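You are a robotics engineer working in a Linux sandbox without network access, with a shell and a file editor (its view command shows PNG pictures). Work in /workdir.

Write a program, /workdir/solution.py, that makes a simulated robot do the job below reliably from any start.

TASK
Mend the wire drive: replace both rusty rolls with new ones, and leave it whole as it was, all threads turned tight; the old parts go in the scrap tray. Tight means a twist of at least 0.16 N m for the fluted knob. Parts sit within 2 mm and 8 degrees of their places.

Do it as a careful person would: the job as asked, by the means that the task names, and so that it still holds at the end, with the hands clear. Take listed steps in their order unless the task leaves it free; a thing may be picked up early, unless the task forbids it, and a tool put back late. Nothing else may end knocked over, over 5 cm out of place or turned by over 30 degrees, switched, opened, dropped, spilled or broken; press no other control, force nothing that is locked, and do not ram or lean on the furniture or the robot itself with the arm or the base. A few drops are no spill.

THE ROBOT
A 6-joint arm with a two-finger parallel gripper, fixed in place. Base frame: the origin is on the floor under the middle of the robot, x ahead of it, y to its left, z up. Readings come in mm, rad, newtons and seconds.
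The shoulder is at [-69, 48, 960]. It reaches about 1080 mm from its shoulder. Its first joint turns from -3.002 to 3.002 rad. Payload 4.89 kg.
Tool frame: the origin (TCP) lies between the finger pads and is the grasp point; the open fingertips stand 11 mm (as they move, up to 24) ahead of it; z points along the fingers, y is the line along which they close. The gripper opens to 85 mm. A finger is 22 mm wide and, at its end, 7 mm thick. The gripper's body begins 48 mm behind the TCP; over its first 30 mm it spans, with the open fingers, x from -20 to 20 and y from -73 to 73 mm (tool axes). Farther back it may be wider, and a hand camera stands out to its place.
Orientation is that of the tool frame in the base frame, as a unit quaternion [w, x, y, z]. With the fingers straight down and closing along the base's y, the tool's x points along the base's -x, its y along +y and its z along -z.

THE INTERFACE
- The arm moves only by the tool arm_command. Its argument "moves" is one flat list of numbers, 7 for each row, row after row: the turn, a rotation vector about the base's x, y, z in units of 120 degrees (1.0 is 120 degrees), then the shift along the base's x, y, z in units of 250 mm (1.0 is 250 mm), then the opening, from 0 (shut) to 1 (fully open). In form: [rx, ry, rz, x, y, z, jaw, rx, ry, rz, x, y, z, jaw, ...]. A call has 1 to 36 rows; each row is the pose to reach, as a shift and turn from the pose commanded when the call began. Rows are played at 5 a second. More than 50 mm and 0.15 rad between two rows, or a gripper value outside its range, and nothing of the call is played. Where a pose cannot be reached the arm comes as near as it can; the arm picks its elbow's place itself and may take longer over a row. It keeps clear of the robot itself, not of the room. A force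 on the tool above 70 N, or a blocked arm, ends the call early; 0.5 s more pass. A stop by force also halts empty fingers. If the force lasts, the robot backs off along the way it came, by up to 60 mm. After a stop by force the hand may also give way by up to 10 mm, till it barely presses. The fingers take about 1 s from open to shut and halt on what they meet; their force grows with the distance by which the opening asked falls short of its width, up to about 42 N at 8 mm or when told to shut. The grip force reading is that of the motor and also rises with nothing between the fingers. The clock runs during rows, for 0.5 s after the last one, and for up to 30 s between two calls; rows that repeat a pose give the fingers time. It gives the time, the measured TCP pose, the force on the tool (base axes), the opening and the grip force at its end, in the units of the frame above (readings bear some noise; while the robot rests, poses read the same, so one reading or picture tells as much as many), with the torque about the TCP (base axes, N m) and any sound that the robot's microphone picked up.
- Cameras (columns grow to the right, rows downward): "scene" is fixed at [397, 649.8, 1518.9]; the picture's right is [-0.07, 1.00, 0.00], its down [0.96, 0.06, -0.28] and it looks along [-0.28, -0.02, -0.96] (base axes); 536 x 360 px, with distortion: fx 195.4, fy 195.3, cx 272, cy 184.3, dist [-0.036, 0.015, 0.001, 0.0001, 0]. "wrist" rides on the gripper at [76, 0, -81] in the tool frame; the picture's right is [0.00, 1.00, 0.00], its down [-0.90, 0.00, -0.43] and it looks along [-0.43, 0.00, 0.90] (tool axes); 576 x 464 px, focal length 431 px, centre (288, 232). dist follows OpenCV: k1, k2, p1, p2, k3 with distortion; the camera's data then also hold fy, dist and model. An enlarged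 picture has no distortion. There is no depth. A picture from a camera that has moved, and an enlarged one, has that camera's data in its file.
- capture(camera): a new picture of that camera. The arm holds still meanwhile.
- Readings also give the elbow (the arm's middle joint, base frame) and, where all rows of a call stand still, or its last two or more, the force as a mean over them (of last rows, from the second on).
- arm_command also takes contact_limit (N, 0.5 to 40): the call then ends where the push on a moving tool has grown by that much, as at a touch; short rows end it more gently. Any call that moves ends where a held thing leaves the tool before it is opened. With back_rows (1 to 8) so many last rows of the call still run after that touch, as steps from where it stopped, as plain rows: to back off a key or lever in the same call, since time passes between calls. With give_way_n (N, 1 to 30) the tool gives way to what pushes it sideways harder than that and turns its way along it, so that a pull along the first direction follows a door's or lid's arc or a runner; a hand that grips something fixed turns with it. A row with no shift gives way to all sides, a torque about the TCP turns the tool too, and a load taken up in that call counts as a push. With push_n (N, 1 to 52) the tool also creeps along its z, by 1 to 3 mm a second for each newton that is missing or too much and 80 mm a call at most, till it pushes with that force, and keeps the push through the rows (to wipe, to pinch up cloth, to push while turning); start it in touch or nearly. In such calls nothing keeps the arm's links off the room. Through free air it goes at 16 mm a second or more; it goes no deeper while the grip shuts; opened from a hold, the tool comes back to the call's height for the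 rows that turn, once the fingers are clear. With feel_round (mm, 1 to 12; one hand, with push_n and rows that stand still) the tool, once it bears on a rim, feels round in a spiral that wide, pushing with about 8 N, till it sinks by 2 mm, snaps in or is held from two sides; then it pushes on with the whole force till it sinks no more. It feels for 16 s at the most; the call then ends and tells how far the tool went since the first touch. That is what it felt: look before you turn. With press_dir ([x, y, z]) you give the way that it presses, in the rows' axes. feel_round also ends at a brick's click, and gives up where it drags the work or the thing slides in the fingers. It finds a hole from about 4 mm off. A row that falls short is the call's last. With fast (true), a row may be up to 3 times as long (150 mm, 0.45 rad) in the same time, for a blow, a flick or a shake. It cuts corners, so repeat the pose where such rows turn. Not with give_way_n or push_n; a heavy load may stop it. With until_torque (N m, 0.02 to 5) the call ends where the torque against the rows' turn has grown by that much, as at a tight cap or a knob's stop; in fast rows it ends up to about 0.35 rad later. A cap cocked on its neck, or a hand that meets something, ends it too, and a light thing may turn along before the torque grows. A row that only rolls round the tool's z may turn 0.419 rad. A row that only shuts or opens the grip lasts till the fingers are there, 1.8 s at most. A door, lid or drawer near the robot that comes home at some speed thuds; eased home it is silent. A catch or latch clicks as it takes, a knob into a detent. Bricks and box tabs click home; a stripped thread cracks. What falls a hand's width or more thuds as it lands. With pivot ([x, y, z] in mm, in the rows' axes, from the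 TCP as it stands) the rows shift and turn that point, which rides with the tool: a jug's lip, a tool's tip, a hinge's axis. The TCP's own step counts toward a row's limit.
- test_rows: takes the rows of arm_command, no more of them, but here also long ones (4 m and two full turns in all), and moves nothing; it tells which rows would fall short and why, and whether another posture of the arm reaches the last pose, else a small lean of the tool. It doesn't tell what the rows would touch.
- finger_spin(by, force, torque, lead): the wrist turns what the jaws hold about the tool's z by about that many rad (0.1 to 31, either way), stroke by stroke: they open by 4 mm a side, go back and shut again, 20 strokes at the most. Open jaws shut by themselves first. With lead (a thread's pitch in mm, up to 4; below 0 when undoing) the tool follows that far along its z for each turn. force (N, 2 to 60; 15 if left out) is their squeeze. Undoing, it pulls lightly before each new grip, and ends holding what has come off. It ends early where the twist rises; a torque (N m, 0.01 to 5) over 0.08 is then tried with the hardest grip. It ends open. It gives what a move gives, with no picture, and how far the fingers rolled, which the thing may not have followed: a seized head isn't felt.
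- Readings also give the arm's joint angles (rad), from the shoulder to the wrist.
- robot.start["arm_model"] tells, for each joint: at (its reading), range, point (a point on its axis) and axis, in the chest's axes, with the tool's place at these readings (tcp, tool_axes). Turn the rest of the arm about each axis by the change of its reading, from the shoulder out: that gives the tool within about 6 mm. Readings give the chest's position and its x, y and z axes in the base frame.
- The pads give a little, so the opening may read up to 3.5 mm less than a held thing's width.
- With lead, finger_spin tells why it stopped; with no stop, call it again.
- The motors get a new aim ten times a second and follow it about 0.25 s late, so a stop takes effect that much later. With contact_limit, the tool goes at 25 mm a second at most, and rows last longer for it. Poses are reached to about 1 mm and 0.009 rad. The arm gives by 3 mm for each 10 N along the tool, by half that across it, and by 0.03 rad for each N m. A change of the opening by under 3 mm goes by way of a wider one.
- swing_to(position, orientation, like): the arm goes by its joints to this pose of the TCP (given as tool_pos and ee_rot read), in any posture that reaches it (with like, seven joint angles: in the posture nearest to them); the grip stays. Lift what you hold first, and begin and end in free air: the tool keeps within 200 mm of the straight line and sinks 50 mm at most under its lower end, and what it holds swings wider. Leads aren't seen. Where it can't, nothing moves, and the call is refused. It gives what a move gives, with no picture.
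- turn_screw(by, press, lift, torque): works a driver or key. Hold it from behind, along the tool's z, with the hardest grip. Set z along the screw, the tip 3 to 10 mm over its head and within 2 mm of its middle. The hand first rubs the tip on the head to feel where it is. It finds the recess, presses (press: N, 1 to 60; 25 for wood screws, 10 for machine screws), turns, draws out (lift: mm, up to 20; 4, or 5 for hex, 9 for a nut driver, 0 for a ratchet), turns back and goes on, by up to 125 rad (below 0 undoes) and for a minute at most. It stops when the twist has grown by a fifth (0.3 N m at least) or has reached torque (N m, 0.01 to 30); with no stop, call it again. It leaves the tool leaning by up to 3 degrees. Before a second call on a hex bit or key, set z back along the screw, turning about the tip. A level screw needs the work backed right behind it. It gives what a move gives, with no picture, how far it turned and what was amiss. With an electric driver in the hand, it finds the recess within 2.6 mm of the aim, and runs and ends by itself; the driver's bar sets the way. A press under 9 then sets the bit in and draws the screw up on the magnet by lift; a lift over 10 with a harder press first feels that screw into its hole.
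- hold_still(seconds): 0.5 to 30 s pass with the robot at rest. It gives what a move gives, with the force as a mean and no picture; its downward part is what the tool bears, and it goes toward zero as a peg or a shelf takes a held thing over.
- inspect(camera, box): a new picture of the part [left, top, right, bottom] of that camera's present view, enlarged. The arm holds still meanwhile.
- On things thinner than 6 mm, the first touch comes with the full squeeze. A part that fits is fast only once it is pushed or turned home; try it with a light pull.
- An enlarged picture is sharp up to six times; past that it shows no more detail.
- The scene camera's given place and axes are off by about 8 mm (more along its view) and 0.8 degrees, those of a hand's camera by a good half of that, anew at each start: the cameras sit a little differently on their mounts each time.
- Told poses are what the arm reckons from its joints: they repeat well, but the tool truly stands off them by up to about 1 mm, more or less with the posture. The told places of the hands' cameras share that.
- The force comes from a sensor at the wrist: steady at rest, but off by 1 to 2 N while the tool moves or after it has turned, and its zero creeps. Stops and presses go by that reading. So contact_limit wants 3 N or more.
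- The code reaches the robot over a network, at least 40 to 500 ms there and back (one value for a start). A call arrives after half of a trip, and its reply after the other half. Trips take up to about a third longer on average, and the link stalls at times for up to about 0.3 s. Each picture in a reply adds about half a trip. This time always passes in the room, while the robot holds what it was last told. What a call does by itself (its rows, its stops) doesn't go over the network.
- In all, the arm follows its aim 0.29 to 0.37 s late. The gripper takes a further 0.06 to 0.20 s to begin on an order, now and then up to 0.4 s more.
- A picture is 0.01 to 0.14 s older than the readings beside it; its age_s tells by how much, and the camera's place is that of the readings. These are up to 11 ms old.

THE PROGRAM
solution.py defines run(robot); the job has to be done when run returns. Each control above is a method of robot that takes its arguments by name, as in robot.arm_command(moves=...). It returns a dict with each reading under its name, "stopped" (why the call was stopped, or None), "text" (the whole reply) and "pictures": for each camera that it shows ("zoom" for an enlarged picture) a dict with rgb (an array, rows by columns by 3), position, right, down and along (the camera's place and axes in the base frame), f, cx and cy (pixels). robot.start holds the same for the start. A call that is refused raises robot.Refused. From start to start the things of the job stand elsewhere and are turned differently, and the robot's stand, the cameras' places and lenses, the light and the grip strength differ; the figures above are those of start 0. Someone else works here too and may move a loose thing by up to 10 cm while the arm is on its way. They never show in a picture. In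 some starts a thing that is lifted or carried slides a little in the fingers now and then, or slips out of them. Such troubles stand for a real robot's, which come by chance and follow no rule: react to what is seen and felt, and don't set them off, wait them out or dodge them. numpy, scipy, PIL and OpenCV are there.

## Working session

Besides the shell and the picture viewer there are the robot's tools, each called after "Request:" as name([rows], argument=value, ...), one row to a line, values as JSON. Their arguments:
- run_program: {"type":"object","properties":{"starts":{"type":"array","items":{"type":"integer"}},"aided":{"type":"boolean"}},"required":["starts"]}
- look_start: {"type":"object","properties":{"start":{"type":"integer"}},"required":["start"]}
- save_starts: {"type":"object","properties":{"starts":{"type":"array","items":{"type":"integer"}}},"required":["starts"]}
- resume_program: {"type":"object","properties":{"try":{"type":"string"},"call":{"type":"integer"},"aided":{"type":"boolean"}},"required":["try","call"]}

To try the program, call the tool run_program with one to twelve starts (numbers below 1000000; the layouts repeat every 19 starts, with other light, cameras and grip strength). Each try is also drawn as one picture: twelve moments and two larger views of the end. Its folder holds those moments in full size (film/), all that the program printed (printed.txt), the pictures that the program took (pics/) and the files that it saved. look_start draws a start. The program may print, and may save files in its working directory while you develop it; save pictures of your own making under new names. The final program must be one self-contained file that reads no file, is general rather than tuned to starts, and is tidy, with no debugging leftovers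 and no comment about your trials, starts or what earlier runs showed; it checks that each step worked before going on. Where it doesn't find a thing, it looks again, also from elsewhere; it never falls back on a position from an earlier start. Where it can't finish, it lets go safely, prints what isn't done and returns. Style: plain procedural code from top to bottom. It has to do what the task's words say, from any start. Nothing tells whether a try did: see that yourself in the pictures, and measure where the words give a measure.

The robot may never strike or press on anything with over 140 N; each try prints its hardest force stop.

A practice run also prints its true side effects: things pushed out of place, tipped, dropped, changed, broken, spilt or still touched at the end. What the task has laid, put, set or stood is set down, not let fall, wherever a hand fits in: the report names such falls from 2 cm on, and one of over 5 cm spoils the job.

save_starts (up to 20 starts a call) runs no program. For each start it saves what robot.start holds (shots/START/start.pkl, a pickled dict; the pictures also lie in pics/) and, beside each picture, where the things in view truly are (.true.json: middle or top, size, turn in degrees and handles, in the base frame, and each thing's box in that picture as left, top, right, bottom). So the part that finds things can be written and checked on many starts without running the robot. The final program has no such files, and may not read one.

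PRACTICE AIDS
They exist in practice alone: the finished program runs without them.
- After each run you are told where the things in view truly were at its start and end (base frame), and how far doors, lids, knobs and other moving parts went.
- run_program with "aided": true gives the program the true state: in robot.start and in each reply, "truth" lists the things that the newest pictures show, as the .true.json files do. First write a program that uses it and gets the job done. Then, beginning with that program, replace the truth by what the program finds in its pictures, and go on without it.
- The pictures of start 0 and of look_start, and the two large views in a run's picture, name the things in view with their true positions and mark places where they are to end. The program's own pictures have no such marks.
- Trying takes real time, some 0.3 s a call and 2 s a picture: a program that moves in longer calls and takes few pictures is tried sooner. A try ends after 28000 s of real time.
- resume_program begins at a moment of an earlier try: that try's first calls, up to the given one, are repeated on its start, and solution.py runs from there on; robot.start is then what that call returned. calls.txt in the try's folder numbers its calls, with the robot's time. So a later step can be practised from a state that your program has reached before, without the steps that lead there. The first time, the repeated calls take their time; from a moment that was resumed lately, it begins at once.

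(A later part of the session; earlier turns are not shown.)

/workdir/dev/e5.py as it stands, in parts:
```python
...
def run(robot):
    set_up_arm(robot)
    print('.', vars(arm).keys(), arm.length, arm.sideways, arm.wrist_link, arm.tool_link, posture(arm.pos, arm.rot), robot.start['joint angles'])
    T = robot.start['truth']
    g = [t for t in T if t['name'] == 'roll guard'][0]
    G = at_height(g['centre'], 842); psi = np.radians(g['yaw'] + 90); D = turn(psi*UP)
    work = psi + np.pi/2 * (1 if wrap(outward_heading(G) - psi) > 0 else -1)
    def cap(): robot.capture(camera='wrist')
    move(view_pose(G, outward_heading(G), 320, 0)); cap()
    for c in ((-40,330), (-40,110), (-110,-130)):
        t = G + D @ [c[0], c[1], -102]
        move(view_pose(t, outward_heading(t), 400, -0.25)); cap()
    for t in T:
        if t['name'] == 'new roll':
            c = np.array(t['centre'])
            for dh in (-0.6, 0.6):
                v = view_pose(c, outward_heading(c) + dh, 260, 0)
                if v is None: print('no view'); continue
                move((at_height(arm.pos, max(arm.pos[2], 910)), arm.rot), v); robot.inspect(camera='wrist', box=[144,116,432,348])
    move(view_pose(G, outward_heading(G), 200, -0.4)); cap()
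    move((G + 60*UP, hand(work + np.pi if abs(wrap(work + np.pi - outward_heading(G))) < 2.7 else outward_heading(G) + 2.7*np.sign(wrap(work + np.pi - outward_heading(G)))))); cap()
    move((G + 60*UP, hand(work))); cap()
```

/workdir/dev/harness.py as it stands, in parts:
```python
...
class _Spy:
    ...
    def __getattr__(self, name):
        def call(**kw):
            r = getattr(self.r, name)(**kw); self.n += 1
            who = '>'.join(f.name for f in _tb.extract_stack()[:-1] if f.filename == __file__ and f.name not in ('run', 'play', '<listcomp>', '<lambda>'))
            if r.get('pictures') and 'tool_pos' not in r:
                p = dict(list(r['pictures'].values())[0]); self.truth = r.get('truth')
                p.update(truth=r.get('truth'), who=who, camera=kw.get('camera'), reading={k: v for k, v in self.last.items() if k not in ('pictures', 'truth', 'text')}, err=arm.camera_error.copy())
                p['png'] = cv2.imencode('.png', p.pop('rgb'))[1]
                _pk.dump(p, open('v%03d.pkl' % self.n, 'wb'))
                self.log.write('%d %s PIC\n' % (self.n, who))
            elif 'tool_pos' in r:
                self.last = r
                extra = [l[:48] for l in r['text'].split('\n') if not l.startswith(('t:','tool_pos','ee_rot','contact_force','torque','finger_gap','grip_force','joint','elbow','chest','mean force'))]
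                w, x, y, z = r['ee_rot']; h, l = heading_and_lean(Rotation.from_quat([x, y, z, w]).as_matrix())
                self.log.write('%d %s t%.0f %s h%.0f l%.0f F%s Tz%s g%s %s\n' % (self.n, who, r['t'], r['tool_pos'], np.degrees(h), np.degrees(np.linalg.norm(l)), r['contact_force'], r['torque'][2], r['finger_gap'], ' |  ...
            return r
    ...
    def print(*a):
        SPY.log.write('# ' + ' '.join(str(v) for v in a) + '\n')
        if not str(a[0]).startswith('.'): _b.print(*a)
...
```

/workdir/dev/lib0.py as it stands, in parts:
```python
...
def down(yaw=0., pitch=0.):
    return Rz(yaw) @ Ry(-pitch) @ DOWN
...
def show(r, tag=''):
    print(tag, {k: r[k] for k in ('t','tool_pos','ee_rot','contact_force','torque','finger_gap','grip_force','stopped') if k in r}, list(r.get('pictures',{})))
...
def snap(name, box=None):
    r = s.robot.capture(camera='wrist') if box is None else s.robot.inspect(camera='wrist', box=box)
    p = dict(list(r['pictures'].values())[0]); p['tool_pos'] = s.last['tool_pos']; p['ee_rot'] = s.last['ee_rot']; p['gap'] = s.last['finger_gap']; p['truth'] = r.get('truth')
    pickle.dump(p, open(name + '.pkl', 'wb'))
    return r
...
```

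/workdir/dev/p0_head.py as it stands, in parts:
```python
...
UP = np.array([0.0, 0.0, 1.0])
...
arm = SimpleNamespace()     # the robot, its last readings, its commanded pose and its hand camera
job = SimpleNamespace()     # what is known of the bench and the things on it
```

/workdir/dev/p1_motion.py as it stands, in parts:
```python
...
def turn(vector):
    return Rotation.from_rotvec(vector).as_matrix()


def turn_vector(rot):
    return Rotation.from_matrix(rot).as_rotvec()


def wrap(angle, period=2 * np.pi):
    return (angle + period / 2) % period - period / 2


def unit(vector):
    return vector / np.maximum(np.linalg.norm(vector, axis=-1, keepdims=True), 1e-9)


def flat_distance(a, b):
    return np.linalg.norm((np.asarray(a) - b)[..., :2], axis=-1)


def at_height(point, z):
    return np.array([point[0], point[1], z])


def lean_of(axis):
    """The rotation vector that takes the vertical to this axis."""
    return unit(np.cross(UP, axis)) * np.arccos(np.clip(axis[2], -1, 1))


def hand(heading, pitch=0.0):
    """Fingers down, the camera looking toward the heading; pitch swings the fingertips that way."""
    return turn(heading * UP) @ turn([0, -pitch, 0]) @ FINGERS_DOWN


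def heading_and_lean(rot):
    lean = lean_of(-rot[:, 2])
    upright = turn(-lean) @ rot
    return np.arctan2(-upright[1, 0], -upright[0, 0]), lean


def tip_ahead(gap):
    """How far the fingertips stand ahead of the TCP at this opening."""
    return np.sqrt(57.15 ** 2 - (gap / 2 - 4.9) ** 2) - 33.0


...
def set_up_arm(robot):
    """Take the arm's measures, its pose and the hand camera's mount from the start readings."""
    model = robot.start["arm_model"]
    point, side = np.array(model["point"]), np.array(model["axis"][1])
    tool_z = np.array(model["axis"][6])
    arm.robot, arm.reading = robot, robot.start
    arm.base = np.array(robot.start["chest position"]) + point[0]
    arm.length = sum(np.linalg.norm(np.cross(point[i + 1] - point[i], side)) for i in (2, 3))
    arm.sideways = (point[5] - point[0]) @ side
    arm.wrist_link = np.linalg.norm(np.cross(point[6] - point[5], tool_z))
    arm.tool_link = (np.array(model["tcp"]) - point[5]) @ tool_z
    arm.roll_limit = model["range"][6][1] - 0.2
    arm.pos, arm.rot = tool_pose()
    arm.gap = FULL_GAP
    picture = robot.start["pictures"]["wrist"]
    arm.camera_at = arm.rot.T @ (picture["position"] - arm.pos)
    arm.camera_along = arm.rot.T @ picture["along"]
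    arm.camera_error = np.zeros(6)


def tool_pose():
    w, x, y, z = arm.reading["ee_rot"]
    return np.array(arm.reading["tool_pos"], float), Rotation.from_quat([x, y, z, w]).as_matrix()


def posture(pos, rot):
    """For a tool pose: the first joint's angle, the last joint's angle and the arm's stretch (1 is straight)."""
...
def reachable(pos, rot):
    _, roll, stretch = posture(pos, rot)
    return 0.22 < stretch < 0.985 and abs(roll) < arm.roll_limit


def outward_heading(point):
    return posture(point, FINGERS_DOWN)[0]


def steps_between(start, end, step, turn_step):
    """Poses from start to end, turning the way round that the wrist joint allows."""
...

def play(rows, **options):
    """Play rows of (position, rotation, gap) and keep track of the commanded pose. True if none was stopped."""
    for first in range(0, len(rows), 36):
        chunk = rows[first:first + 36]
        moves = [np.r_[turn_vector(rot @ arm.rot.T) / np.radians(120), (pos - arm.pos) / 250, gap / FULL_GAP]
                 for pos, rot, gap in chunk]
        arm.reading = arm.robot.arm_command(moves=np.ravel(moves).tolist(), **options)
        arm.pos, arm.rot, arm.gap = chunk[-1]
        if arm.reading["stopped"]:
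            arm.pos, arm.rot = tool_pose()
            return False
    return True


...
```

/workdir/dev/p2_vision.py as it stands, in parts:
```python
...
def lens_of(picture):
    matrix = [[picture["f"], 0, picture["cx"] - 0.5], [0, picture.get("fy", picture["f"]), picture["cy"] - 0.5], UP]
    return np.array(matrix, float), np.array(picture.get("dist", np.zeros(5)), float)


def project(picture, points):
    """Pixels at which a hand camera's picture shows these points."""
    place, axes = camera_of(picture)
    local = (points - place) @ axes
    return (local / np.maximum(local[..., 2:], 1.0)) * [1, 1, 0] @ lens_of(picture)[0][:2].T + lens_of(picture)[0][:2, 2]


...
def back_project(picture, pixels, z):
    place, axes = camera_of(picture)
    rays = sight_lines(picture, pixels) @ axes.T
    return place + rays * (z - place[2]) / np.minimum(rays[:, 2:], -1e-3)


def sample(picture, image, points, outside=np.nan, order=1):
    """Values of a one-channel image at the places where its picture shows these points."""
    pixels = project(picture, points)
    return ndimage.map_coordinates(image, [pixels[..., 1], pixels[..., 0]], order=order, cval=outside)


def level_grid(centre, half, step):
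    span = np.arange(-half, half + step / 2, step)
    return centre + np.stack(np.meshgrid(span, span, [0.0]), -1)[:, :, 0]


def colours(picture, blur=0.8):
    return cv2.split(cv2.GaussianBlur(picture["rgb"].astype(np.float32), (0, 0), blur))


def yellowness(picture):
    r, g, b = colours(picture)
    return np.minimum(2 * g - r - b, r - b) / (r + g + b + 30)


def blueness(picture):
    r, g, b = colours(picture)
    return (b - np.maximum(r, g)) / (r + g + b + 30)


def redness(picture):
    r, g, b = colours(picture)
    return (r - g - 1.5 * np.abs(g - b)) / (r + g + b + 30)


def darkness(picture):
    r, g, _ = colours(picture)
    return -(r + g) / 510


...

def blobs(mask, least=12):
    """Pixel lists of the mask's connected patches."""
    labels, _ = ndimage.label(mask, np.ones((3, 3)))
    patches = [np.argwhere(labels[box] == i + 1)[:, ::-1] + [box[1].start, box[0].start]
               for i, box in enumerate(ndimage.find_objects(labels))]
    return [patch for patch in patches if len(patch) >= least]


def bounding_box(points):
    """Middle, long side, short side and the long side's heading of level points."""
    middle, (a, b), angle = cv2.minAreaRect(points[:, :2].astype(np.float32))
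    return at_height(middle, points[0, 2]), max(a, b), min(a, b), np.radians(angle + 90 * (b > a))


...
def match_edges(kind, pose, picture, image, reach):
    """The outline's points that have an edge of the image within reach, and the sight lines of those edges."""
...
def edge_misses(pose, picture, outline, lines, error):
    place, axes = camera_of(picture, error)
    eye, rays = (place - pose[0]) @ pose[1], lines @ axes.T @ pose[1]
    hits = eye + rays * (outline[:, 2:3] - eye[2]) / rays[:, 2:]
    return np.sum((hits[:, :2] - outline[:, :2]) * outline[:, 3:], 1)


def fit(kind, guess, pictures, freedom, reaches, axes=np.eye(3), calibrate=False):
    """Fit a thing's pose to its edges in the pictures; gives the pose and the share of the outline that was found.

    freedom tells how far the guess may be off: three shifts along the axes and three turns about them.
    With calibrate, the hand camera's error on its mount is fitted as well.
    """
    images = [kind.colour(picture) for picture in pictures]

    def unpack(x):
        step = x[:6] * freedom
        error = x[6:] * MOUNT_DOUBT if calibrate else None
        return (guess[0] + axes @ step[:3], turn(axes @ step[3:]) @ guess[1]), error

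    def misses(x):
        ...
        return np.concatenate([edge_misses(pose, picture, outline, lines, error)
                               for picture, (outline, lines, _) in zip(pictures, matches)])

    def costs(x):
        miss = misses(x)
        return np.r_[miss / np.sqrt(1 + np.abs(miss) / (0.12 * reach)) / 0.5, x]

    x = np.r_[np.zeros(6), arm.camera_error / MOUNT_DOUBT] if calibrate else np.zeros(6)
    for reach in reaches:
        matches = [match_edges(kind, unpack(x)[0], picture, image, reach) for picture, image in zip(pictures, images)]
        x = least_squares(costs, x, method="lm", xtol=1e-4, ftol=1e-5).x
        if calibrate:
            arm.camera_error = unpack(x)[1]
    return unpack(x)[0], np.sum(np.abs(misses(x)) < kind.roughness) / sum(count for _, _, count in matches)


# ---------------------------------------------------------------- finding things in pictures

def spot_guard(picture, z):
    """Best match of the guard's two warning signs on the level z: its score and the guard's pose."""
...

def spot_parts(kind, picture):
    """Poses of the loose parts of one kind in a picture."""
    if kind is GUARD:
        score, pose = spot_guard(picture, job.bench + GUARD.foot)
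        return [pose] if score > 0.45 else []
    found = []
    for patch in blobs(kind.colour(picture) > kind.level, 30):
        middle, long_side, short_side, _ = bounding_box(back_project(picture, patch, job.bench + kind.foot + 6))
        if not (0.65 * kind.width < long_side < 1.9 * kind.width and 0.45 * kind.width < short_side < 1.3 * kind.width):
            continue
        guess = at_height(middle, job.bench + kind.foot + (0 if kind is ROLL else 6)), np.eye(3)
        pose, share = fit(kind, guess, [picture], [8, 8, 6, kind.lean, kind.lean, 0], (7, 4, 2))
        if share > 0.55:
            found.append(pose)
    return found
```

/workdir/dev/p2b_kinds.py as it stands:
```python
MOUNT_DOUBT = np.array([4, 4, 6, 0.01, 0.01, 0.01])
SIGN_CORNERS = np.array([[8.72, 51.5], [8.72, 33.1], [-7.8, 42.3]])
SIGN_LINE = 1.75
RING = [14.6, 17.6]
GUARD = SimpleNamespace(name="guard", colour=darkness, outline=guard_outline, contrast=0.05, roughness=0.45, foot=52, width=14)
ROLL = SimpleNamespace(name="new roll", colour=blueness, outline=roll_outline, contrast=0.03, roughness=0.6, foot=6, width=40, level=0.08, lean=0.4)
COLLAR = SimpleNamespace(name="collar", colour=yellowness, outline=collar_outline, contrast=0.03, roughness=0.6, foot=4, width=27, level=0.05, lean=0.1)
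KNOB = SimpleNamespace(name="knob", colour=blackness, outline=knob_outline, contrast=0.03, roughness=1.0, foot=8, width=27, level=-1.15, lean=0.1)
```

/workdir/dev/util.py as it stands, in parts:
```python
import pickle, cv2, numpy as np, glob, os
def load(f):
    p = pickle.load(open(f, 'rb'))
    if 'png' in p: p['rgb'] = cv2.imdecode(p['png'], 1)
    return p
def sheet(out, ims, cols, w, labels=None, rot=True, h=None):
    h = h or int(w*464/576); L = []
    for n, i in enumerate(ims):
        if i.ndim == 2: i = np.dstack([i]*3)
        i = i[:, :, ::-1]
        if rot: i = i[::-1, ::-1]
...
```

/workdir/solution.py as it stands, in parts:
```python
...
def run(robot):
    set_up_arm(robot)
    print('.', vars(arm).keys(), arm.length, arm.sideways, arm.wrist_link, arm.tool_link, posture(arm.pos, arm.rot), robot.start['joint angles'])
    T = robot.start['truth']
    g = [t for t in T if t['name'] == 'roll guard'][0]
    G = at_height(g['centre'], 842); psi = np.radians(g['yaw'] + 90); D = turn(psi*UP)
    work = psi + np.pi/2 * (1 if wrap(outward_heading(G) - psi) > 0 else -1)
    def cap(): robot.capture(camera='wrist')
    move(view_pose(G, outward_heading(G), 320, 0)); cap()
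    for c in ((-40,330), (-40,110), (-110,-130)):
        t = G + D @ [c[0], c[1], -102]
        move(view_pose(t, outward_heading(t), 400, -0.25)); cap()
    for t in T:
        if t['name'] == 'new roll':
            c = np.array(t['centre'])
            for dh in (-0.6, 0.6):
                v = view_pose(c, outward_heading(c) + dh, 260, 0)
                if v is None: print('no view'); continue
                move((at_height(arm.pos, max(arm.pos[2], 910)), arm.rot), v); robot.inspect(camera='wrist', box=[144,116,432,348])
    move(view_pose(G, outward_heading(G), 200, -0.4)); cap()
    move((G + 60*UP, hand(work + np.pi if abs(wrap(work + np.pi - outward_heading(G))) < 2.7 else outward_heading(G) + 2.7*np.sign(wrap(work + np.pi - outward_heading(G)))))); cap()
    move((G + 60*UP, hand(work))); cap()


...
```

```bash
cd /workdir && python3 - <<'EOF'
t=open('dev/p2_vision.py').read()
t=t.replace('''def fit(kind, guess, pictures, freedom, reaches, axes=np.eye(3), calibrate=False):''','''def fit(kind, guesses, pictures, freedom, reaches, axes=np.eye(3), calibrate=False):''')
t=t.replace('''    freedom tells how far the guess may be off: three shifts along the axes and three turns about them.
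    With calibrate, the hand camera's error on its mount is fitted as well.
''','''    There is a guess for each picture. freedom tells how far the first may be off: three shifts along the axes
    and three turns about them. With calibrate, the hand camera's error on its mount is fitted as well.
''')
t=t.replace("(guess[0] + axes @ step[:3], turn(axes @ step[3:]) @ guess[1]), error","(guesses[0][0] + axes @ step[:3], turn(axes @ step[3:]) @ guesses[0][1]), error")
t=t.replace('''    for reach in reaches:
        matches = [match_edges(kind, unpack(x)[0], picture, image, reach) for picture, image in zip(pictures, images)]
        x = least_squares(costs, x, method="lm", xtol=1e-4, ftol=1e-5).x
''','''    poses = guesses
    for reach in reaches:
        matches = [match_edges(kind, *view, reach) for view in zip(poses, pictures, images)]
        x = least_squares(costs, x, method="lm", xtol=1e-4, ftol=1e-5).x
        poses = [unpack(x)[0]] * len(pictures)
''')
t=t.replace("return unpack(x)[0], np.sum","return poses[0], np.sum")
t=t.replace("fit(kind, guess, [picture]","fit(kind, [guess], [picture]")
open('dev/p2_vision.py','w').write(t)
EOF
cat > dev/t2.py <<'EOF'
from util import *
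import time
for f in ('p0_head','p1_motion','p2_vision','p2b_kinds'): exec(open(f'/workdir/dev/{f}.py').read())
np.set_printoptions(precision=2, suppress=True, linewidth=200)
job.bench=740
allm={}; errs={}
for d in sorted(glob.glob('../runs/009*')):
    P={k:load(f'{d}/v{k:03d}.pkl') for k in range(2,23,2)}
    arm.camera_error=np.zeros(6)
    g=[t for t in P[2]['truth'] if t['name']=='roll guard'][0]; G=at_height(g['centre'],842)
    t0=time.time()
    pics=[P[k] for k in (2,18,20,22)]
    poses=[fit(GUARD,[spot_guard(p,838)[1]],[p],[5,5,10,0.01,0.01,.05],(2,1.5,1.2))[0] for p in pics]
    pose,sh=fit(GUARD,poses,pics,[20,20,30,0,0,.1],(1.2,1,1),calibrate=True)
    e1=arm.camera_error.copy()
    pose2,sh2=fit(GUARD,[(at_height(pose[0],842),pose[1])]+[pose]*3,pics,[20,20,0,0,0,.1],(1.2,1,1),calibrate=True)
    errs[d[8:]]=arm.camera_error.copy()
    rms=[]
    for p in pics:
        o,l,n=match_edges(GUARD,pose2,p,darkness(p),1.0); m=edge_misses(pose2,p,o,l,None); rms.append(np.median(np.abs(m)))
        if p is not pics[0]:
            for a,b in zip(o,m): allm.setdefault(tuple(np.round([np.sign(a[1]),a[3],a[4],a[:2]@a[3:]],1)),[]).append(b)
    print(d[8:],pose[0]-G,pose2[0]-G,'yaw %.2f'%wrap(np.degrees(turn_vector(pose2[1])[2])-g['yaw']-90,180),round(sh2,2),arm.camera_error*[1,1,1,57,57,57],np.array(rms),round(time.time()-t0,1))
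for k,v in allm.items(): print(np.array(k),len(v),round(np.median(v),2),end='; ')
pickle.dump(errs,open('errs.pkl','wb'))
EOF
cd dev && python3 t2.py
```

```text
009_start0 [ 1.73 -0.09 -0.13] [ 1.74 -0.08  0.  ] yaw 0.12 0.96 [ -0.63   4.8  -14.6   -0.01   0.13   0.07] [0.32 0.06 0.07 0.07] 0.8
009_start1 [ 0.33 -0.23 -0.26] [ 0.36 -0.22  0.  ] yaw 0.21 0.97 [-1.11  2.15 -1.06 -0.12  0.23  0.05] [0.2  0.08 0.06 0.07] 0.7
009_start10 [ 0.3   0.56 -0.74] [0.37 0.59 0.  ] yaw -0.07 0.93 [-3.16 -0.1   1.29 -0.04  0.14  0.04] [0.24 0.1  0.1  0.1 ] 0.7
009_start13 [ 0.05 -0.37  0.3 ] [ 0.03 -0.36  0.  ] yaw 0.54 0.94 [ 3.22 -0.99 -7.65 -0.02  0.23  0.18] [0.31 0.09 0.07 0.07] 0.7
009_start14 [ 0.36 -0.48  0.03] [ 0.36 -0.48  0.  ] yaw 0.24 0.91 [-0.92  5.91 -1.81  0.52 -0.37  0.23] [0.38 0.07 0.1  0.1 ] 0.7
009_start18 [1.12 0.61 0.1 ] [1.11 0.61 0.  ] yaw 0.27 0.99 [ 0.91  1.82 -0.74  0.16  0.15 -0.16] [0.18 0.08 0.07 0.07] 0.8
009_start3 [ 0.52 -0.07 -0.59] [ 0.54 -0.01  0.  ] yaw 0.28 0.98 [ 1.33  2.02  8.63  0.03  0.13 -0.02] [0.17 0.11 0.08 0.09] 0.7
009_start5 [ 0.24 -0.2   0.34] [ 0.22 -0.2   0.  ] yaw 0.70 0.98 [-1.1   1.75 -6.   -0.25  0.03 -0.05] [0.25 0.1  0.08 0.06] 0.7
009_start6 [ 0.27 -0.14 -0.73] [ 0.32 -0.18  0.  ] yaw 0.67 0.98 [-3.32  0.83 -2.24 -0.3  -0.02  0.04] [0.16 0.11 0.06 0.07] 0.6
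009_start7 [-0.3  -0.08  0.03] [-0.31 -0.08  0.  ] yaw 0.39 1.0 [-1.44 -1.33 -4.06  0.4  -0.2   0.13] [0.2  0.06 0.05 0.07] 0.7
009_start8 [-0.56  0.1  -3.21] [-0.53 -0.02  0.  ] yaw 0.46 0.84 [ 2.68 -2.85  8.91  0.31 -0.43  0.25] [0.17 0.13 0.12 0.11] 0.8
009_start9 [-0.53  0.33 -0.21] [-0.51  0.32  0.  ] yaw 0.46 0.99 [ 0.52  2.41 -5.06 -0.17  0.32 -0.12] [0.21 0.09 0.07 0.09] 0.7
[ 1.  -1.   0.  -7.8] 252 0.08; [ 1.   1.  -0.   9.6] 252 -0.02; [ 1.   0.5  0.9 34. ] 252 0.0; [  1.   -0.5  -0.9 -32.3] 252 -0.14; [  1.    0.5  -0.9 -39.9] 252 -0.03; [ 1.  -0.5  0.9 41.6] 252 -0.09; [-1.   1.   0.  -7.8] 252 0.07; [-1.  -1.  -0.   9.6] 252 -0.01; [-1.  -0.5 -0.9 34. ] 252 0.01; [ -1.    0.5   0.9 -32.3] 252 -0.14; [ -1.   -0.5   0.9 -39.9] 252 -0.04; [-1.   0.5 -0.9 41.6] 252 -0.07; 
```

```bash
cd /workdir && sed -i 's/^SIGN_CORNERS = .*/SIGN_CORNERS = np.array([[8.46, 51.5], [8.46, 33.1], [-8.06, 42.3]])/' dev/p2b_kinds.py && cat > dev/t3.py <<'EOF'
from util import *
for f in ('p0_head','p1_motion','p2_vision','p2b_kinds'): exec(open(f'/workdir/dev/{f}.py').read())
np.set_printoptions(precision=2, suppress=True, linewidth=200)
job.bench=740
for d in sorted(glob.glob('../runs/009*')):
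    pics=[load(f'{d}/v{k:03d}.pkl') for k in (2,18,20,22)]
    arm.camera_error=np.zeros(6)
    g=[t for t in pics[0]['truth'] if t['name']=='roll guard'][0]; G=at_height(g['centre'],842)
    poses=[fit(GUARD,[spot_guard(p,838)[1]],[p],[5,5,20,0.02,0.02,.05],(2,1.5,1.2))[0] for p in pics]
    R0=poses[1][1]
    poses=[(a,b if b[:,0]@R0[:,0]>0 else b@turn(np.pi*UP)) for a,b in poses]
    M=[match_edges(GUARD,q,p,darkness(p),1.2) for q,p in zip(poses,pics)]
    for use in ([0,0,0],[1,0,0],[1,1,0]):
        def res(x):
            pose=(G+x[:3],turn(x[3]*UP)@R0); e=x[10:]*use
            return [edge_misses(pose,p,o*[1+e[1],1+e[1],1,1,1],l*np.c_[np.outer(1+e[0]+e[2]*(l[:,0]**2+l[:,1]**2),[1,1]),np.ones(len(l))],x[4:10]) for p,(o,l,n) in zip(pics,M)]
        r=least_squares(lambda x:np.r_[np.concatenate(res(x))/.3,x[4:10]/MOUNT_DOUBT*.5,x[10:]/.2],np.zeros(13),loss='soft_l1')
        print(d[8:],r.x[:3],r.x[4:10]*[1,1,1,57,57,57],r.x[10:12]*100,np.array([np.median(np.abs(m)) for m in res(r.x)]))
EOF
cd dev && python3 t3.py | awk 'NR<=6 || (NR>=13 && NR<=15) || NR>=31'
```

```text
009_start0 [ 1.7  -0.43  3.88] [  2.     4.3  -12.04  -0.31  -0.54   5.67] [0. 0.] [0.32 0.17 0.34 0.3 ]
009_start0 [ 1.6  -0.54  4.99] [  5.79   7.71 -35.53   0.28  -1.52  15.56] [-11.38   0.  ] [0.39 0.1  0.22 0.16]
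009_start0 [  0.7    0.35 -14.12] [-0.14  9.13 -0.22  2.49  0.15 -0.02] [-101.69 -101.81] [0.   0.02 0.01 0.01]
009_start1 [ 0.33 -0.22 -0.25] [-1.03  2.07 -0.73 -0.11  0.21  0.47] [0. 0.] [0.2  0.07 0.07 0.06]
009_start1 [ 0.34 -0.22 -0.19] [-1.1   2.03  0.3  -0.13  0.23  0.1 ] [0.59 0.  ] [0.2  0.07 0.07 0.06]
009_start1 [ 0.33 -0.22 -0.67] [-1.07  2.29  0.45 -0.04  0.23  0.28] [-1.55 -2.02] [0.2  0.06 0.07 0.05]
009_start14 [ 0.35 -0.49  0.02] [-0.47  5.98 -1.8   0.54 -0.51  1.68] [0. 0.] [0.3  0.05 0.1  0.08]
009_start14 [ 0.35 -0.49  0.03] [-0.47  5.97 -1.65  0.54 -0.5   1.65] [0.09 0.  ] [0.31 0.05 0.1  0.08]
009_start14 [ 0.34 -0.49 -1.15] [-0.42  6.42 -1.15  0.73 -0.5   2.04] [-4.77 -4.63] [0.28 0.04 0.09 0.09]
009_start8 [-0.42 -0.29 -2.09] [ 5.04  0.09  1.41  0.79 -0.6   9.09] [0. 0.] [0.25 0.19 0.33 0.52]
009_start8 [-0.41 -0.21 -1.78] [ 4.39 -0.57  5.87  0.67 -0.44  7.47] [2.36 0.  ] [0.2  0.19 0.44 0.41]
009_start8 [-0.47 -0.12  2.51] [ 5.38 -3.63  3.65 -0.04 -0.53  6.42] [23.36 19.98] [0.23 0.1  0.19 0.2 ]
009_start9 [-0.52  0.32 -0.17] [ 0.35  2.33 -4.86 -0.17  0.36 -0.65] [0. 0.] [0.21 0.08 0.08 0.09]
009_start9 [-0.52  0.31 -0.11] [ 0.29  2.28 -3.64 -0.19  0.38 -0.94] [0.68 0.  ] [0.18 0.08 0.09 0.07]
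009_start9 [-0.5   0.3  -0.68] [ 0.28  2.61 -3.49 -0.08  0.37 -0.8 ] [-1.92 -2.45] [0.18 0.08 0.09 0.08]
```

```bash
cd /workdir && sed -i 's/contrast=0.05, roughness=0.45/contrast=0.05, roughness=0.7/' dev/p2b_kinds.py && cat > dev/t2.py <<'EOF'
from util import *
import time
for f in ('p0_head','p1_motion','p2_vision','p2b_kinds'): exec(open(f'/workdir/dev/{f}.py').read())
np.set_printoptions(precision=2, suppress=True, linewidth=200)
job.bench=740
errs={}; ring=[[],[]]
for d in sorted(glob.glob('../runs/009*')):
    P={k:load(f'{d}/v{k:03d}.pkl') for k in range(2,23,2)}
    arm.camera_error=np.zeros(6)
    g=[t for t in P[2]['truth'] if t['name']=='roll guard'][0]; G=at_height(g['centre'],842)
    t0=time.time()
    score,pose=max([spot_guard(P[2],z) for z in range(782,903,15)],key=lambda a:a[0])
    pose,sh=fit(GUARD,[pose],[P[2]],[10,10,20,0,0,.1],(2.5,2,1.5))
    pics=[P[2]]; shs=[sh]
    for k in (18,20,22):
        s2,p2=spot_guard(P[k],pose[0][2]); p2,sh=fit(GUARD,[p2],[P[k]],[5,5,10,0.01,0.01,.05],(2.5,2,1.2)); shs.append(sh)
        if p2[1][:,0]@pose[1][:,0]<0: p2=p2[0],p2[1]@turn(np.pi*UP)
        pose,sh=fit(GUARD,[pose]*len(pics)+[p2],pics+[P[k]],[20,20,30,0,0,.1],(1.2,1),calibrate=True); pics.append(P[k])
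    errs[d[8:]]=arm.camera_error.copy()
    print(d[8:],pose[0]-G,'yaw %.2f'%wrap(np.degrees(turn_vector(pose[1])[2])-g['yaw']-90,180),np.array(shs),round(sh,2),arm.camera_error*[1,1,1,57,57,57],round(time.time()-t0,1))
    rolls=[t for t in load(f'../shots/{d.split("start")[1]}/start.pkl').get('truth',P[2]['truth']) if t['name']=='new roll']
    import json; rolls=[t for t in json.load(open(f'../shots/{d.split("start")[1]}/pics/000_scene.true.json'))['things'] if t['name']=='new roll']
    print('    survey',[[int(min(flat_distance(q[0],np.array(t['centre'])) for t in rolls)) for q in spot_parts(ROLL,P[k])] for k in (2,4,6,8)],end=' ')
    for t,ks in zip(rolls,((10,12),(14,16))):
        c=np.array(t['centre']); ps=[P[k] for k in ks]
        gs=[min(spot_parts(ROLL,p),key=lambda q:flat_distance(q[0],c),default=None) for p in ps]
        if any(q is None for q in gs): print('MISSED',end=' '); continue
        q,sh=fit(ROLL,gs,ps,[10,10,15,.6,.6,0],(2,1.5,1))
        print(q[0]-c,'%.1f/%d'%(np.degrees(np.arccos(q[1][2,2])),t['tilt']),round(sh,2),end='  ')
        for p in ps:
            o,l,n=match_edges(ROLL,q,p,blueness(p),1); m=edge_misses(q,p,o,l,None); out=np.hypot(o[:,0],o[:,1])>16
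            ring[0].append(np.median(m[out])); ring[1].append(np.median(m[~out]))
    print()
print(np.median(ring,1))
pickle.dump(errs,open('errs.pkl','wb'))
EOF
cd dev && python3 t2.py
```

```text
009_start0 [ 1.73 -0.08 -0.12] yaw -0.22 [1. 1. 1. 1.] 1.0 [ -0.62   4.75 -14.4   -0.02   0.13   0.07] 1.6
    survey [[], [5, 7], [4, 8], []] [1.81 0.07 0.71] 0.3/0 1.0  [ 2.4  -0.43  0.43] 24.1/24 1.0  
009_start1 [ 0.34 -0.24 -0.26] yaw -0.16 [1. 1. 1. 1.] 1.0 [-1.1   2.08 -0.73 -0.11  0.23  0.08] 1.5
    survey [[4], [1, 1], [5], []] [ 0.59 -0.39  0.56] 27.5/27 0.82  [ 0.43 -0.69 -0.05] 0.3/0 1.0  
009_start10 [ 0.31  0.56 -0.75] yaw -0.45 [1. 1. 1. 1.] 1.0 [-3.14 -0.34  2.14 -0.03  0.14  0.1 ] 1.5
    survey [[7], [2, 1], [2, 2], []] [0.4  0.41 0.22] 11.1/12 1.0  [ 0.52  0.7  -0.27] 0.5/0 1.0  
009_start13 [ 0.05 -0.36  0.28] yaw 0.16 [1. 1. 1. 1.] 0.98 [ 3.24 -0.85 -7.89 -0.01  0.23  0.22] 1.5
    survey [[5], [0, 6], [0], []] [ 0.31 -0.29  0.82] 0.5/0 1.0  [ 0.25 -0.18  1.01] 0.6/0 1.0  
009_start14 [ 0.36 -0.48  0.03] yaw -0.11 [1. 1. 1. 1.] 1.0 [-0.92  5.91 -1.78  0.51 -0.37  0.23] 1.5
    survey [[], [], [2], []] [ 0.49 -0.29  0.26] 22.0/22 0.95  [ 0.67 -0.57  1.17] 23.5/23 0.94  
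009_start18 [1.11 0.61 0.09] yaw -0.07 [1. 1. 1. 1.] 1.0 [ 0.9   1.86 -0.74  0.17  0.15 -0.16] 2.0
    survey [[4], [2, 1], [2], []] [1.71 0.8  0.13] 22.3/22 1.0  [ 1.17  1.15 -0.17] 0.1/0 1.0  
009_start3 [ 0.52 -0.06 -0.61] yaw -0.07 [1. 1. 1. 1.] 1.0 [1.31 1.82 9.27 0.03 0.13 0.  ] 1.9
    survey [[0], [2], [0, 3], [1]] [ 0.27 -0.21 -0.  ] 0.7/0 1.0  [ 0.53  0.66 -0.74] 0.1/0 1.0  
009_start5 [ 0.24 -0.21  0.35] yaw 0.34 [1. 1. 1. 1.] 1.0 [-1.1   1.87 -6.29 -0.25  0.03 -0.02] 1.5
    survey [[8], [1, 2], [1, 3], []] [ 0.44 -0.09  0.24] 0.2/0 1.0  [ 0.74 -0.4   0.17] 12.3/12 1.0  
009_start6 [ 0.27 -0.14 -0.73] yaw 0.25 [1. 1. 1. 1.] 1.0 [-3.3   0.66 -1.55 -0.27 -0.02  0.09] 1.5
    survey [[2, 1], [], [2, 2], [0]] [ 0.45 -0.17 -0.23] 0.8/0 1.0  [ 0.48  0.02 -0.44] 8.4/8 1.0  
009_start7 [-0.31 -0.08  0.02] yaw 0.05 [1. 1. 1. 1.] 1.0 [-1.44 -1.31 -4.    0.4  -0.2   0.14] 1.5
    survey [[3], [2, 1], [3, 1], []] [-0.24 -0.03 -0.13] 7.2/8 1.0  [-0.83  0.33  0.16] 0.3/0 1.0  
009_start8 [-0.56 -0.08 -0.12] yaw 0.14 [1. 1. 1. 1.] 1.0 [ 2.68 -2.98  9.29  0.31 -0.43  0.25] 1.6
    survey [[], [1, 3], [3], []] [-0.64  0.58  0.37] 0.4/0 1.0  [-0.78  0.3   0.57] 0.8/0 1.0  
009_start9 [-0.53  0.32 -0.21] yaw 0.09 [1. 1. 1. 1.] 1.0 [ 0.53  2.37 -4.77 -0.16  0.32 -0.1 ] 1.5
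    survey [[1, 2], [0], [1, 1], [1]] [-0.6   0.96  0.19] 0.5/0 1.0  [-0.16  0.83  0.14] 0.3/0 1.0  
[-0.12 -0.08]
```

```bash
cd /workdir && sed -i 's/^RING = .*/RING = [14.7, 17.5]/' dev/p2b_kinds.py && cat > dev/t4.py <<'EOF'
from util import *
for f in ('p0_head','p1_motion','p2_vision','p2b_kinds'): exec(open(f'/workdir/dev/{f}.py').read())
ims=[]
for s,k in ((14,6),(14,4),(6,8)):
    p=load(f'../runs/009_start{s}/v{k:03d}.pkl')
    r,g,b=colours(p,1.0); S=r+g+b+15
    wood=((r-b)/S>0.06)&(r-g>0.22*(r-b))&(g-b>0.2*(r-b))&(yellowness(p)<0.05); green=(g-np.maximum(r,b))/S>0.04
    m=np.dstack([wood*160,green*160+wood*80,(blueness(p)>0.05)*255]).astype('u1')
    ims+=[p['rgb'],np.clip(blueness(p)*1000,0,255).astype('u1'),m]
sheet('../pics/a.png',ims,3,420)
EOF
cd dev && python3 t4.py
```

```text
(no output)
```

View /workdir/pics/a.png

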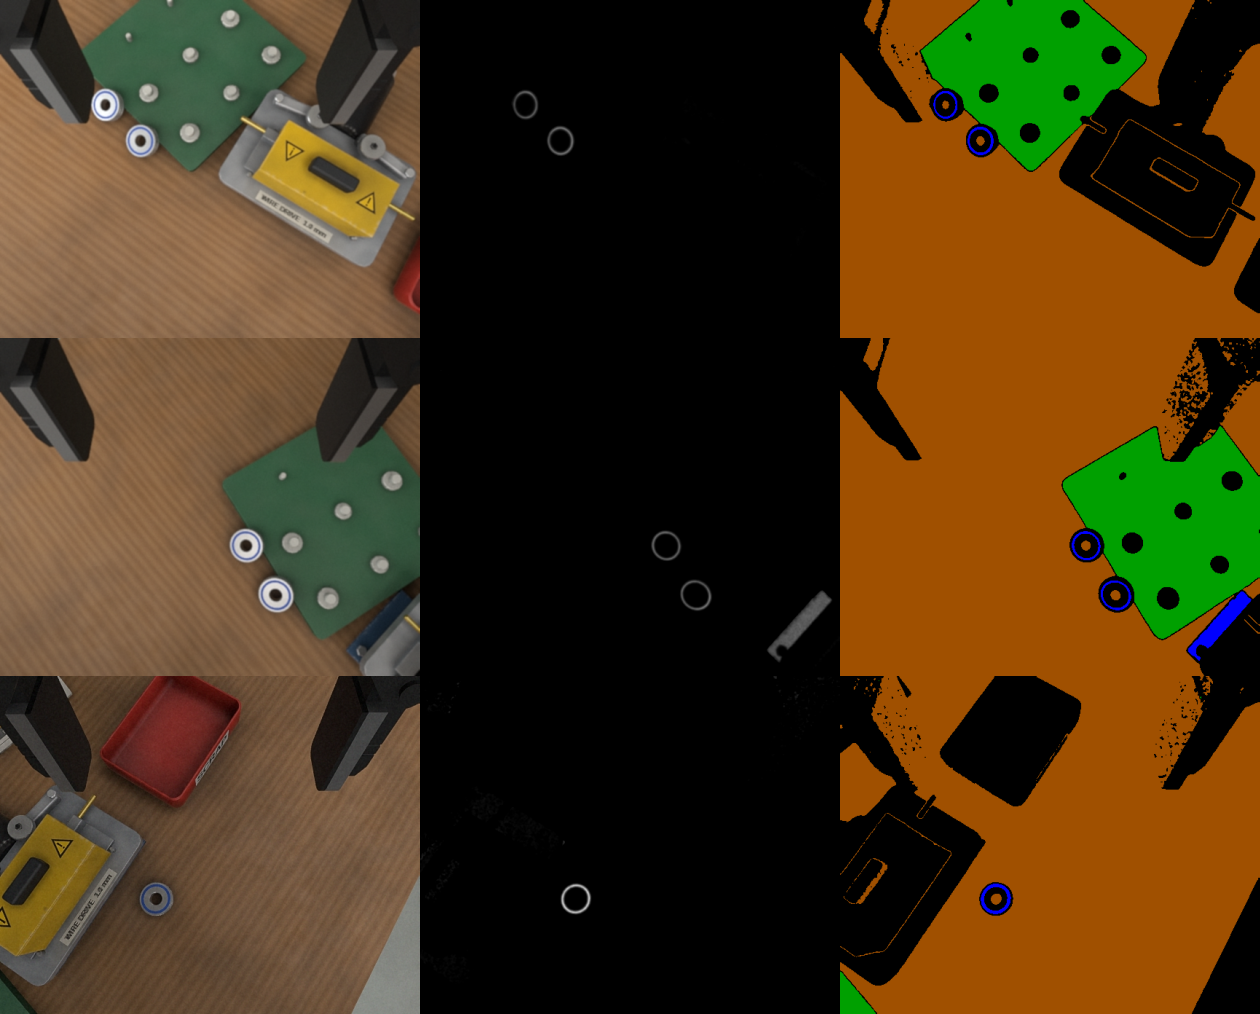

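```bash
cd /workdir && cat > dev/p0_head.py <<'EOF'
"""Mend the wire drive: take off guard, knobs and collars, swap both rolls, and build it up again.

Lengths are in mm, angles in rad, forces in N. A pose is a pair (position, rotation matrix) in the base frame.
The drive's own frame has its origin on the bench under the guard's middle, x toward the motor and z up.
"""
from itertools import product
from types import SimpleNamespace

import cv2
import numpy as np
from scipy import ndimage
from scipy.optimize import least_squares
from scipy.spatial.transform import Rotation

UP = np.array([0.0, 0.0, 1.0])
LEVEL = np.eye(3)
FINGERS_DOWN = np.diag([-1.0, 1.0, -1.0])
FULL_GAP = 85.0
MOUNT_DOUBT = np.array([4, 4, 8, 0.01, 0.01, 0.01])     # how far the hand camera may sit off its told place
USUAL_BENCH = 740.0                                     # only aims the first look; the bench is then measured

# Heights over the bench.
BOARD_TOP, TRAY_FLOOR, TRAY_RIM, PLATE_TOP, STUD_TOP, TRAVEL = 12.0, 4.0, 35.0, 50.0, 90.0, 142.0
# The drive's fixed blocks, as (x from, x to, y from, y to, top): plate, motor, pressure arms, wire guides, gears.
DRIVE_BLOCKS = [(-51, 81, -88, 88, 50), (70, 180, -28, 28, 62), (47, 80, -80, 80, 72), (14, 27, 46, 102, 71),
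                (14, 27, -102, -46, 71), (14, 27, -15, 15, 71), (-23, 23, -76, 76, 57)]
SHAFT_OFFSET = 32.0
PITCH = 1.25                # of the knobs' thread
THREAD_LENGTH = 7.0
TIGHT = 0.26                # N m; the task asks for 0.16 at least
RING = (14.7, 17.5)         # radii of the painted ring on a roll
SIGN_CORNERS = np.array([[8.46, 51.5], [8.46, 33.1], [-8.06, 42.3]])    # a warning triangle on the guard
SIGN_LINE = 1.75

arm = SimpleNamespace(held=None)    # the robot, its last readings, its commanded pose and its hand camera
job = SimpleNamespace(parts=[])     # what is known of the bench and of the things on it


class Mishap(Exception):
    """A step went wrong in a way that another try may put right."""


EOF
python3 - <<'EOF'
t=open('dev/p1_motion.py').read()
a=t.index('    picture = robot.start["pictures"]["wrist"]'); b=t.index('def tool_pose')
t=t[:a]+'''    arm.camera = robot.start["pictures"]["wrist"]
    arm.mount = {key: arm.rot.T @ arm.camera[key] for key in ("right", "down", "along")}
    arm.camera_at = arm.rot.T @ (arm.camera["position"] - arm.pos)
    arm.camera_error = np.zeros(6)


'''+t[b:]
a=t.index('def play(')
t=t[:a]+'''def send(rows, **options):
    """One call with rows of (position, rotation, gap); keeps track of the commanded pose. False if it was stopped."""
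    moves = [np.r_[turn_vector(rot @ arm.rot.T) / np.radians(120), (pos - arm.pos) / 250, gap / FULL_GAP]
             for pos, rot, gap in rows]
    arm.reading = arm.robot.arm_command(moves=np.ravel(moves).tolist(), **options)
    arm.pos, arm.rot, arm.gap = rows[-1]
    if arm.reading["stopped"]:
        arm.pos, arm.rot = tool_pose()
    return not arm.reading["stopped"]


def play(rows, **options):
    """Play any number of rows, and see that a carried part is still in the fingers. False if it was stopped."""
    done = all(send(rows[first:first + 36], **options) for first in range(0, len(rows), 36))
    if arm.held and not done:
        send([(arm.pos, arm.rot, arm.gap)] * 2)
    if arm.held and not gripped(arm.held):
        part = let_go_of()
        part.lost = True
        raise Mishap(f"the {part.kind.name} left the fingers")
    return done


def gripped(part):
    return -3.6 < arm.reading["finger_gap"] - part.kind.width < 2.0


def carried_pose():
    """Where the held part is, going by how it was last seen in the hand."""
    pos, rot = tool_pose()
    return pos + rot @ arm.in_hand[0], rot @ arm.in_hand[1]


def note_in_hand(part, pose):
    pos, rot = tool_pose()
    arm.held, arm.in_hand = part, (rot.T @ (pose[0] - pos), rot.T @ pose[1])


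def let_go_of():
    """Book the held part as lying where it now is."""
    part, arm.held.pose, arm.held = arm.held, carried_pose(), None
    return part


def set_gap(gap):
    play([(arm.pos, arm.rot, gap)] * 2)


def move(*poses, gap=None, step=45.0):
    """Go through free air by way of these poses."""
    gap = arm.gap if gap is None else gap
    path = [(arm.pos, arm.rot)]
    for pose in poses:
        path += steps_between(path[-1], pose, step, 0.13) + [pose]
    if not play([(pos, rot, gap) for pos, rot in path[1:]]):
        raise Mishap("the arm was stopped on its way")
    pos, rot = tool_pose()
    arm.pos = arm.pos + 0.25 * (pos - arm.pos)
    arm.rot = turn(0.25 * turn_vector(rot @ arm.rot.T)) @ arm.rot


def travel(pose, gap=None):
    """Go to a pose over the top of everything on the bench."""
    height = job.bench + TRAVEL + (48 if arm.held and arm.held.kind is GUARD else 0)
    corners = [(at_height(pos, height), rot) for pos, rot in ((arm.pos, arm.rot), pose) if pos[2] < height - 2]
    move(*corners, pose, gap=gap, step=30.0 if arm.held else 45.0)


def creep(goal, limit=5.0, slow=8.0):
    """Go straight to the goal, the last stretch slowly, and stop at a touch. True if nothing was touched."""
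    start, rot = arm.pos, arm.rot
    length, way = np.linalg.norm(goal - start), unit(goal - start)
    marks = np.r_[np.arange(0, length - slow, 4.0), np.arange(max(length - slow, 0), length, 2.0), length][1:]
    free = play([(start + mark * way, rot, arm.gap) for mark in marks], contact_limit=limit)
    if not free:
        arm.pos, arm.rot = start + way * (way @ (arm.pos - start)), rot
    return free


def roll_to(angle, rise=0.0, **options):
    """Roll the upright tool till the last joint has this angle, then let it rise."""
    by = arm.reading["joint angles"][6] - angle
    turns = np.linspace(0, by, int(abs(by) / 0.41) + 2)[1:]
    rows = [(arm.pos, turn(part * UP) @ arm.rot, arm.gap) for part in turns]
    return play(rows + [(arm.pos + rise * UP, rows[-1][1], arm.gap)], **options)


def twist():
    """The torque about the vertical, as a mean of a few readings."""
    readings = [arm.reading] + [arm.robot.hold_still(seconds=0.5) for _ in range(2)]
    return np.mean([reading["torque"][2] for reading in readings])


'''
open('dev/p1_motion.py','w').write(t)

t=open('dev/p2_vision.py').read()
t=t.replace('''    return (local / np.maximum(local[..., 2:], 1.0)) * [1, 1, 0] @ lens_of(picture)[0][:2].T + lens_of(picture)[0][:2, 2]
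''','''    return picture["f"] * local[..., :2] / np.maximum(local[..., 2:], 1.0) + lens_of(picture)[0][:2, 2]
''')
t=t.replace('''def level_grid(''','''def snap(target=None, half=0.0):
    """A picture from the hand camera; with a target, one enlarged to about half mm on each side of it."""
    if target is None:
        return arm.robot.capture(camera="wrist")["pictures"]["wrist"]
    pos, rot = tool_pose()
    view = {**arm.camera, "position": pos + rot @ arm.camera_at, **{key: rot @ axis for key, axis in arm.mount.items()}}
    size = np.array(view["rgb"].shape[1::-1])
    reach = size * min(view["f"] * half / np.linalg.norm(target - view["position"]) / size[1], 0.45)
    middle = np.clip(project(view, target), reach, size - reach)
    box = np.r_[middle - reach, middle + reach].round().astype(int).tolist()
    return arm.robot.inspect(camera="wrist", box=box)["pictures"]["zoom"]


def look_at(target, distance, swing=0.0, pitch=0.0, half=None):
    """A picture of the target from this distance, with open fingers; None if the arm cannot get such a view."""
    for lean in np.arange(pitch, 0.7, 0.05):
        rot = hand(outward_heading(target) + swing, lean)
        pos = target - rot @ (arm.camera_at + distance * arm.mount["along"])
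        if reachable(pos, rot):
            travel((pos, rot), FULL_GAP)
            return snap(target, half) if half else snap()
    return None


def level_grid(''')
t=t.replace('''def blobs(''','''def surfaces(picture):
    """Masks of the bare bench and of the green board, leaving out the corners where the open fingers show."""
    r, g, b = colours(picture, 1.0)
    total = r + g + b + 15
    rows, columns = np.indices(r.shape)
    clear = (np.abs(columns - picture["cx"]) < 0.27 * picture["f"]) | (rows - picture["cy"] < 0.08 * picture["f"])
    wood = ((r - b) / total > 0.1) & (np.minimum(r - g, g - b) > 0.2 * (r - b)) & (yellowness(picture) < 0.05)
    return wood & clear, ((g - np.maximum(r, b)) / total > 0.04) & clear


def blobs(''')
t=t.replace("axes=np.eye(3)","axes=LEVEL")
t=t.replace('''# ---------------------------------------------------------------- finding things in pictures
''','''# ---------------------------------------------------------------- the kinds of part
# width: between the fingers; foot, top: its underside and top from its origin; seat: its origin's height on the drive;
# grip: the fingertips' height from its origin; probe: the opening with which its top is felt;
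# levels: thresholds of its colour; contrast, roughness: how strong and how true its edges are.

GUARD = SimpleNamespace(name="guard", width=14.0, foot=52.0, top=16.0, seat=102.0, grip=3.5, probe=3.0,
                        colour=darkness, outline=guard_outline, contrast=0.05, roughness=0.7)
KNOB = SimpleNamespace(name="knob", width=26.6, foot=8.0, top=8.0, seat=86.0, grip=-5.5, probe=6.0,
                       colour=blackness, outline=knob_outline, contrast=0.04, roughness=1.0, levels=(-1.2, -1.12))
COLLAR = SimpleNamespace(name="collar", width=27.0, foot=4.0, top=4.0, seat=74.0, grip=-2.8, probe=17.0,
                         colour=yellowness, outline=collar_outline, contrast=0.025, roughness=0.7, levels=(0.04, 0.08))
ROLL = SimpleNamespace(name="new roll", width=40.0, foot=6.0, top=6.0, seat=64.0, grip=-4.3, probe=22.0,
                       colour=blueness, outline=roll_outline, contrast=0.015, roughness=0.7, levels=(0.035, 0.09))
RUSTY = SimpleNamespace(**{**vars(ROLL), "name": "rusty roll", "colour": blackness, "levels": (-1.2, -1.12)})


# ---------------------------------------------------------------- finding things in pictures
''')
a=t.index('def spot_parts')
t=t[:a]+'''def see_guard(picture, heights):
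    """The guard's pose if the picture shows it with its top near one of these heights."""
    score, pose = max((spot_guard(picture, z) for z in heights), key=lambda match: match[0])
    if score < 0.45:
        return None
    pose, share = fit(GUARD, [pose], [picture], [6, 6, 15, 0.01, 0.01, 0.06], (2.5, 2, 1.2))
    return pose if share > 0.7 else None


def same_way_round(pose, other):
    """The guard looks alike from both ends: give its pose the way round that is nearer to the other."""
    return pose if pose[1][:, 0] @ other[1][:, 0] > 0 else (pose[0], pose[1] @ turn(np.pi * UP))


def over_drive(point):
    x, y, _ = (point - job.drive[0]) @ job.drive[1]
    return DRIVE_BLOCKS[0][0] < x < DRIVE_BLOCKS[0][1] and abs(y) < DRIVE_BLOCKS[0][3]


def see_parts(kind, picture):
    """Poses of the parts of one kind that a picture shows, on the bench or on the drive."""
    if kind is GUARD:
        pose = see_guard(picture, job.bench + np.linspace(GUARD.foot, GUARD.seat + 15, 6))
        return [pose] if pose else []
    image, found = kind.colour(picture), []
    for patch, floor in product([patch for level in kind.levels for patch in blobs(image > level, 30)], (4, 60)):
        z = job.bench + floor + kind.foot
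        middle, long_side, short_side, _ = bounding_box(back_project(picture, patch, z))
        sized = 0.65 < long_side / kind.width < 1.9 and 0.45 < short_side / kind.width < 1.3
        if sized and (floor < PLATE_TOP or over_drive(middle)):
            lean = 0.4 if kind.outline is roll_outline else 0.1
            found.append(fit(kind, [(middle, LEVEL)], [picture], [8, 8, 8, lean, lean, 0], (7, 4, 2)))
    poses = []
    for pose, share in sorted(found, key=lambda match: -match[1]):
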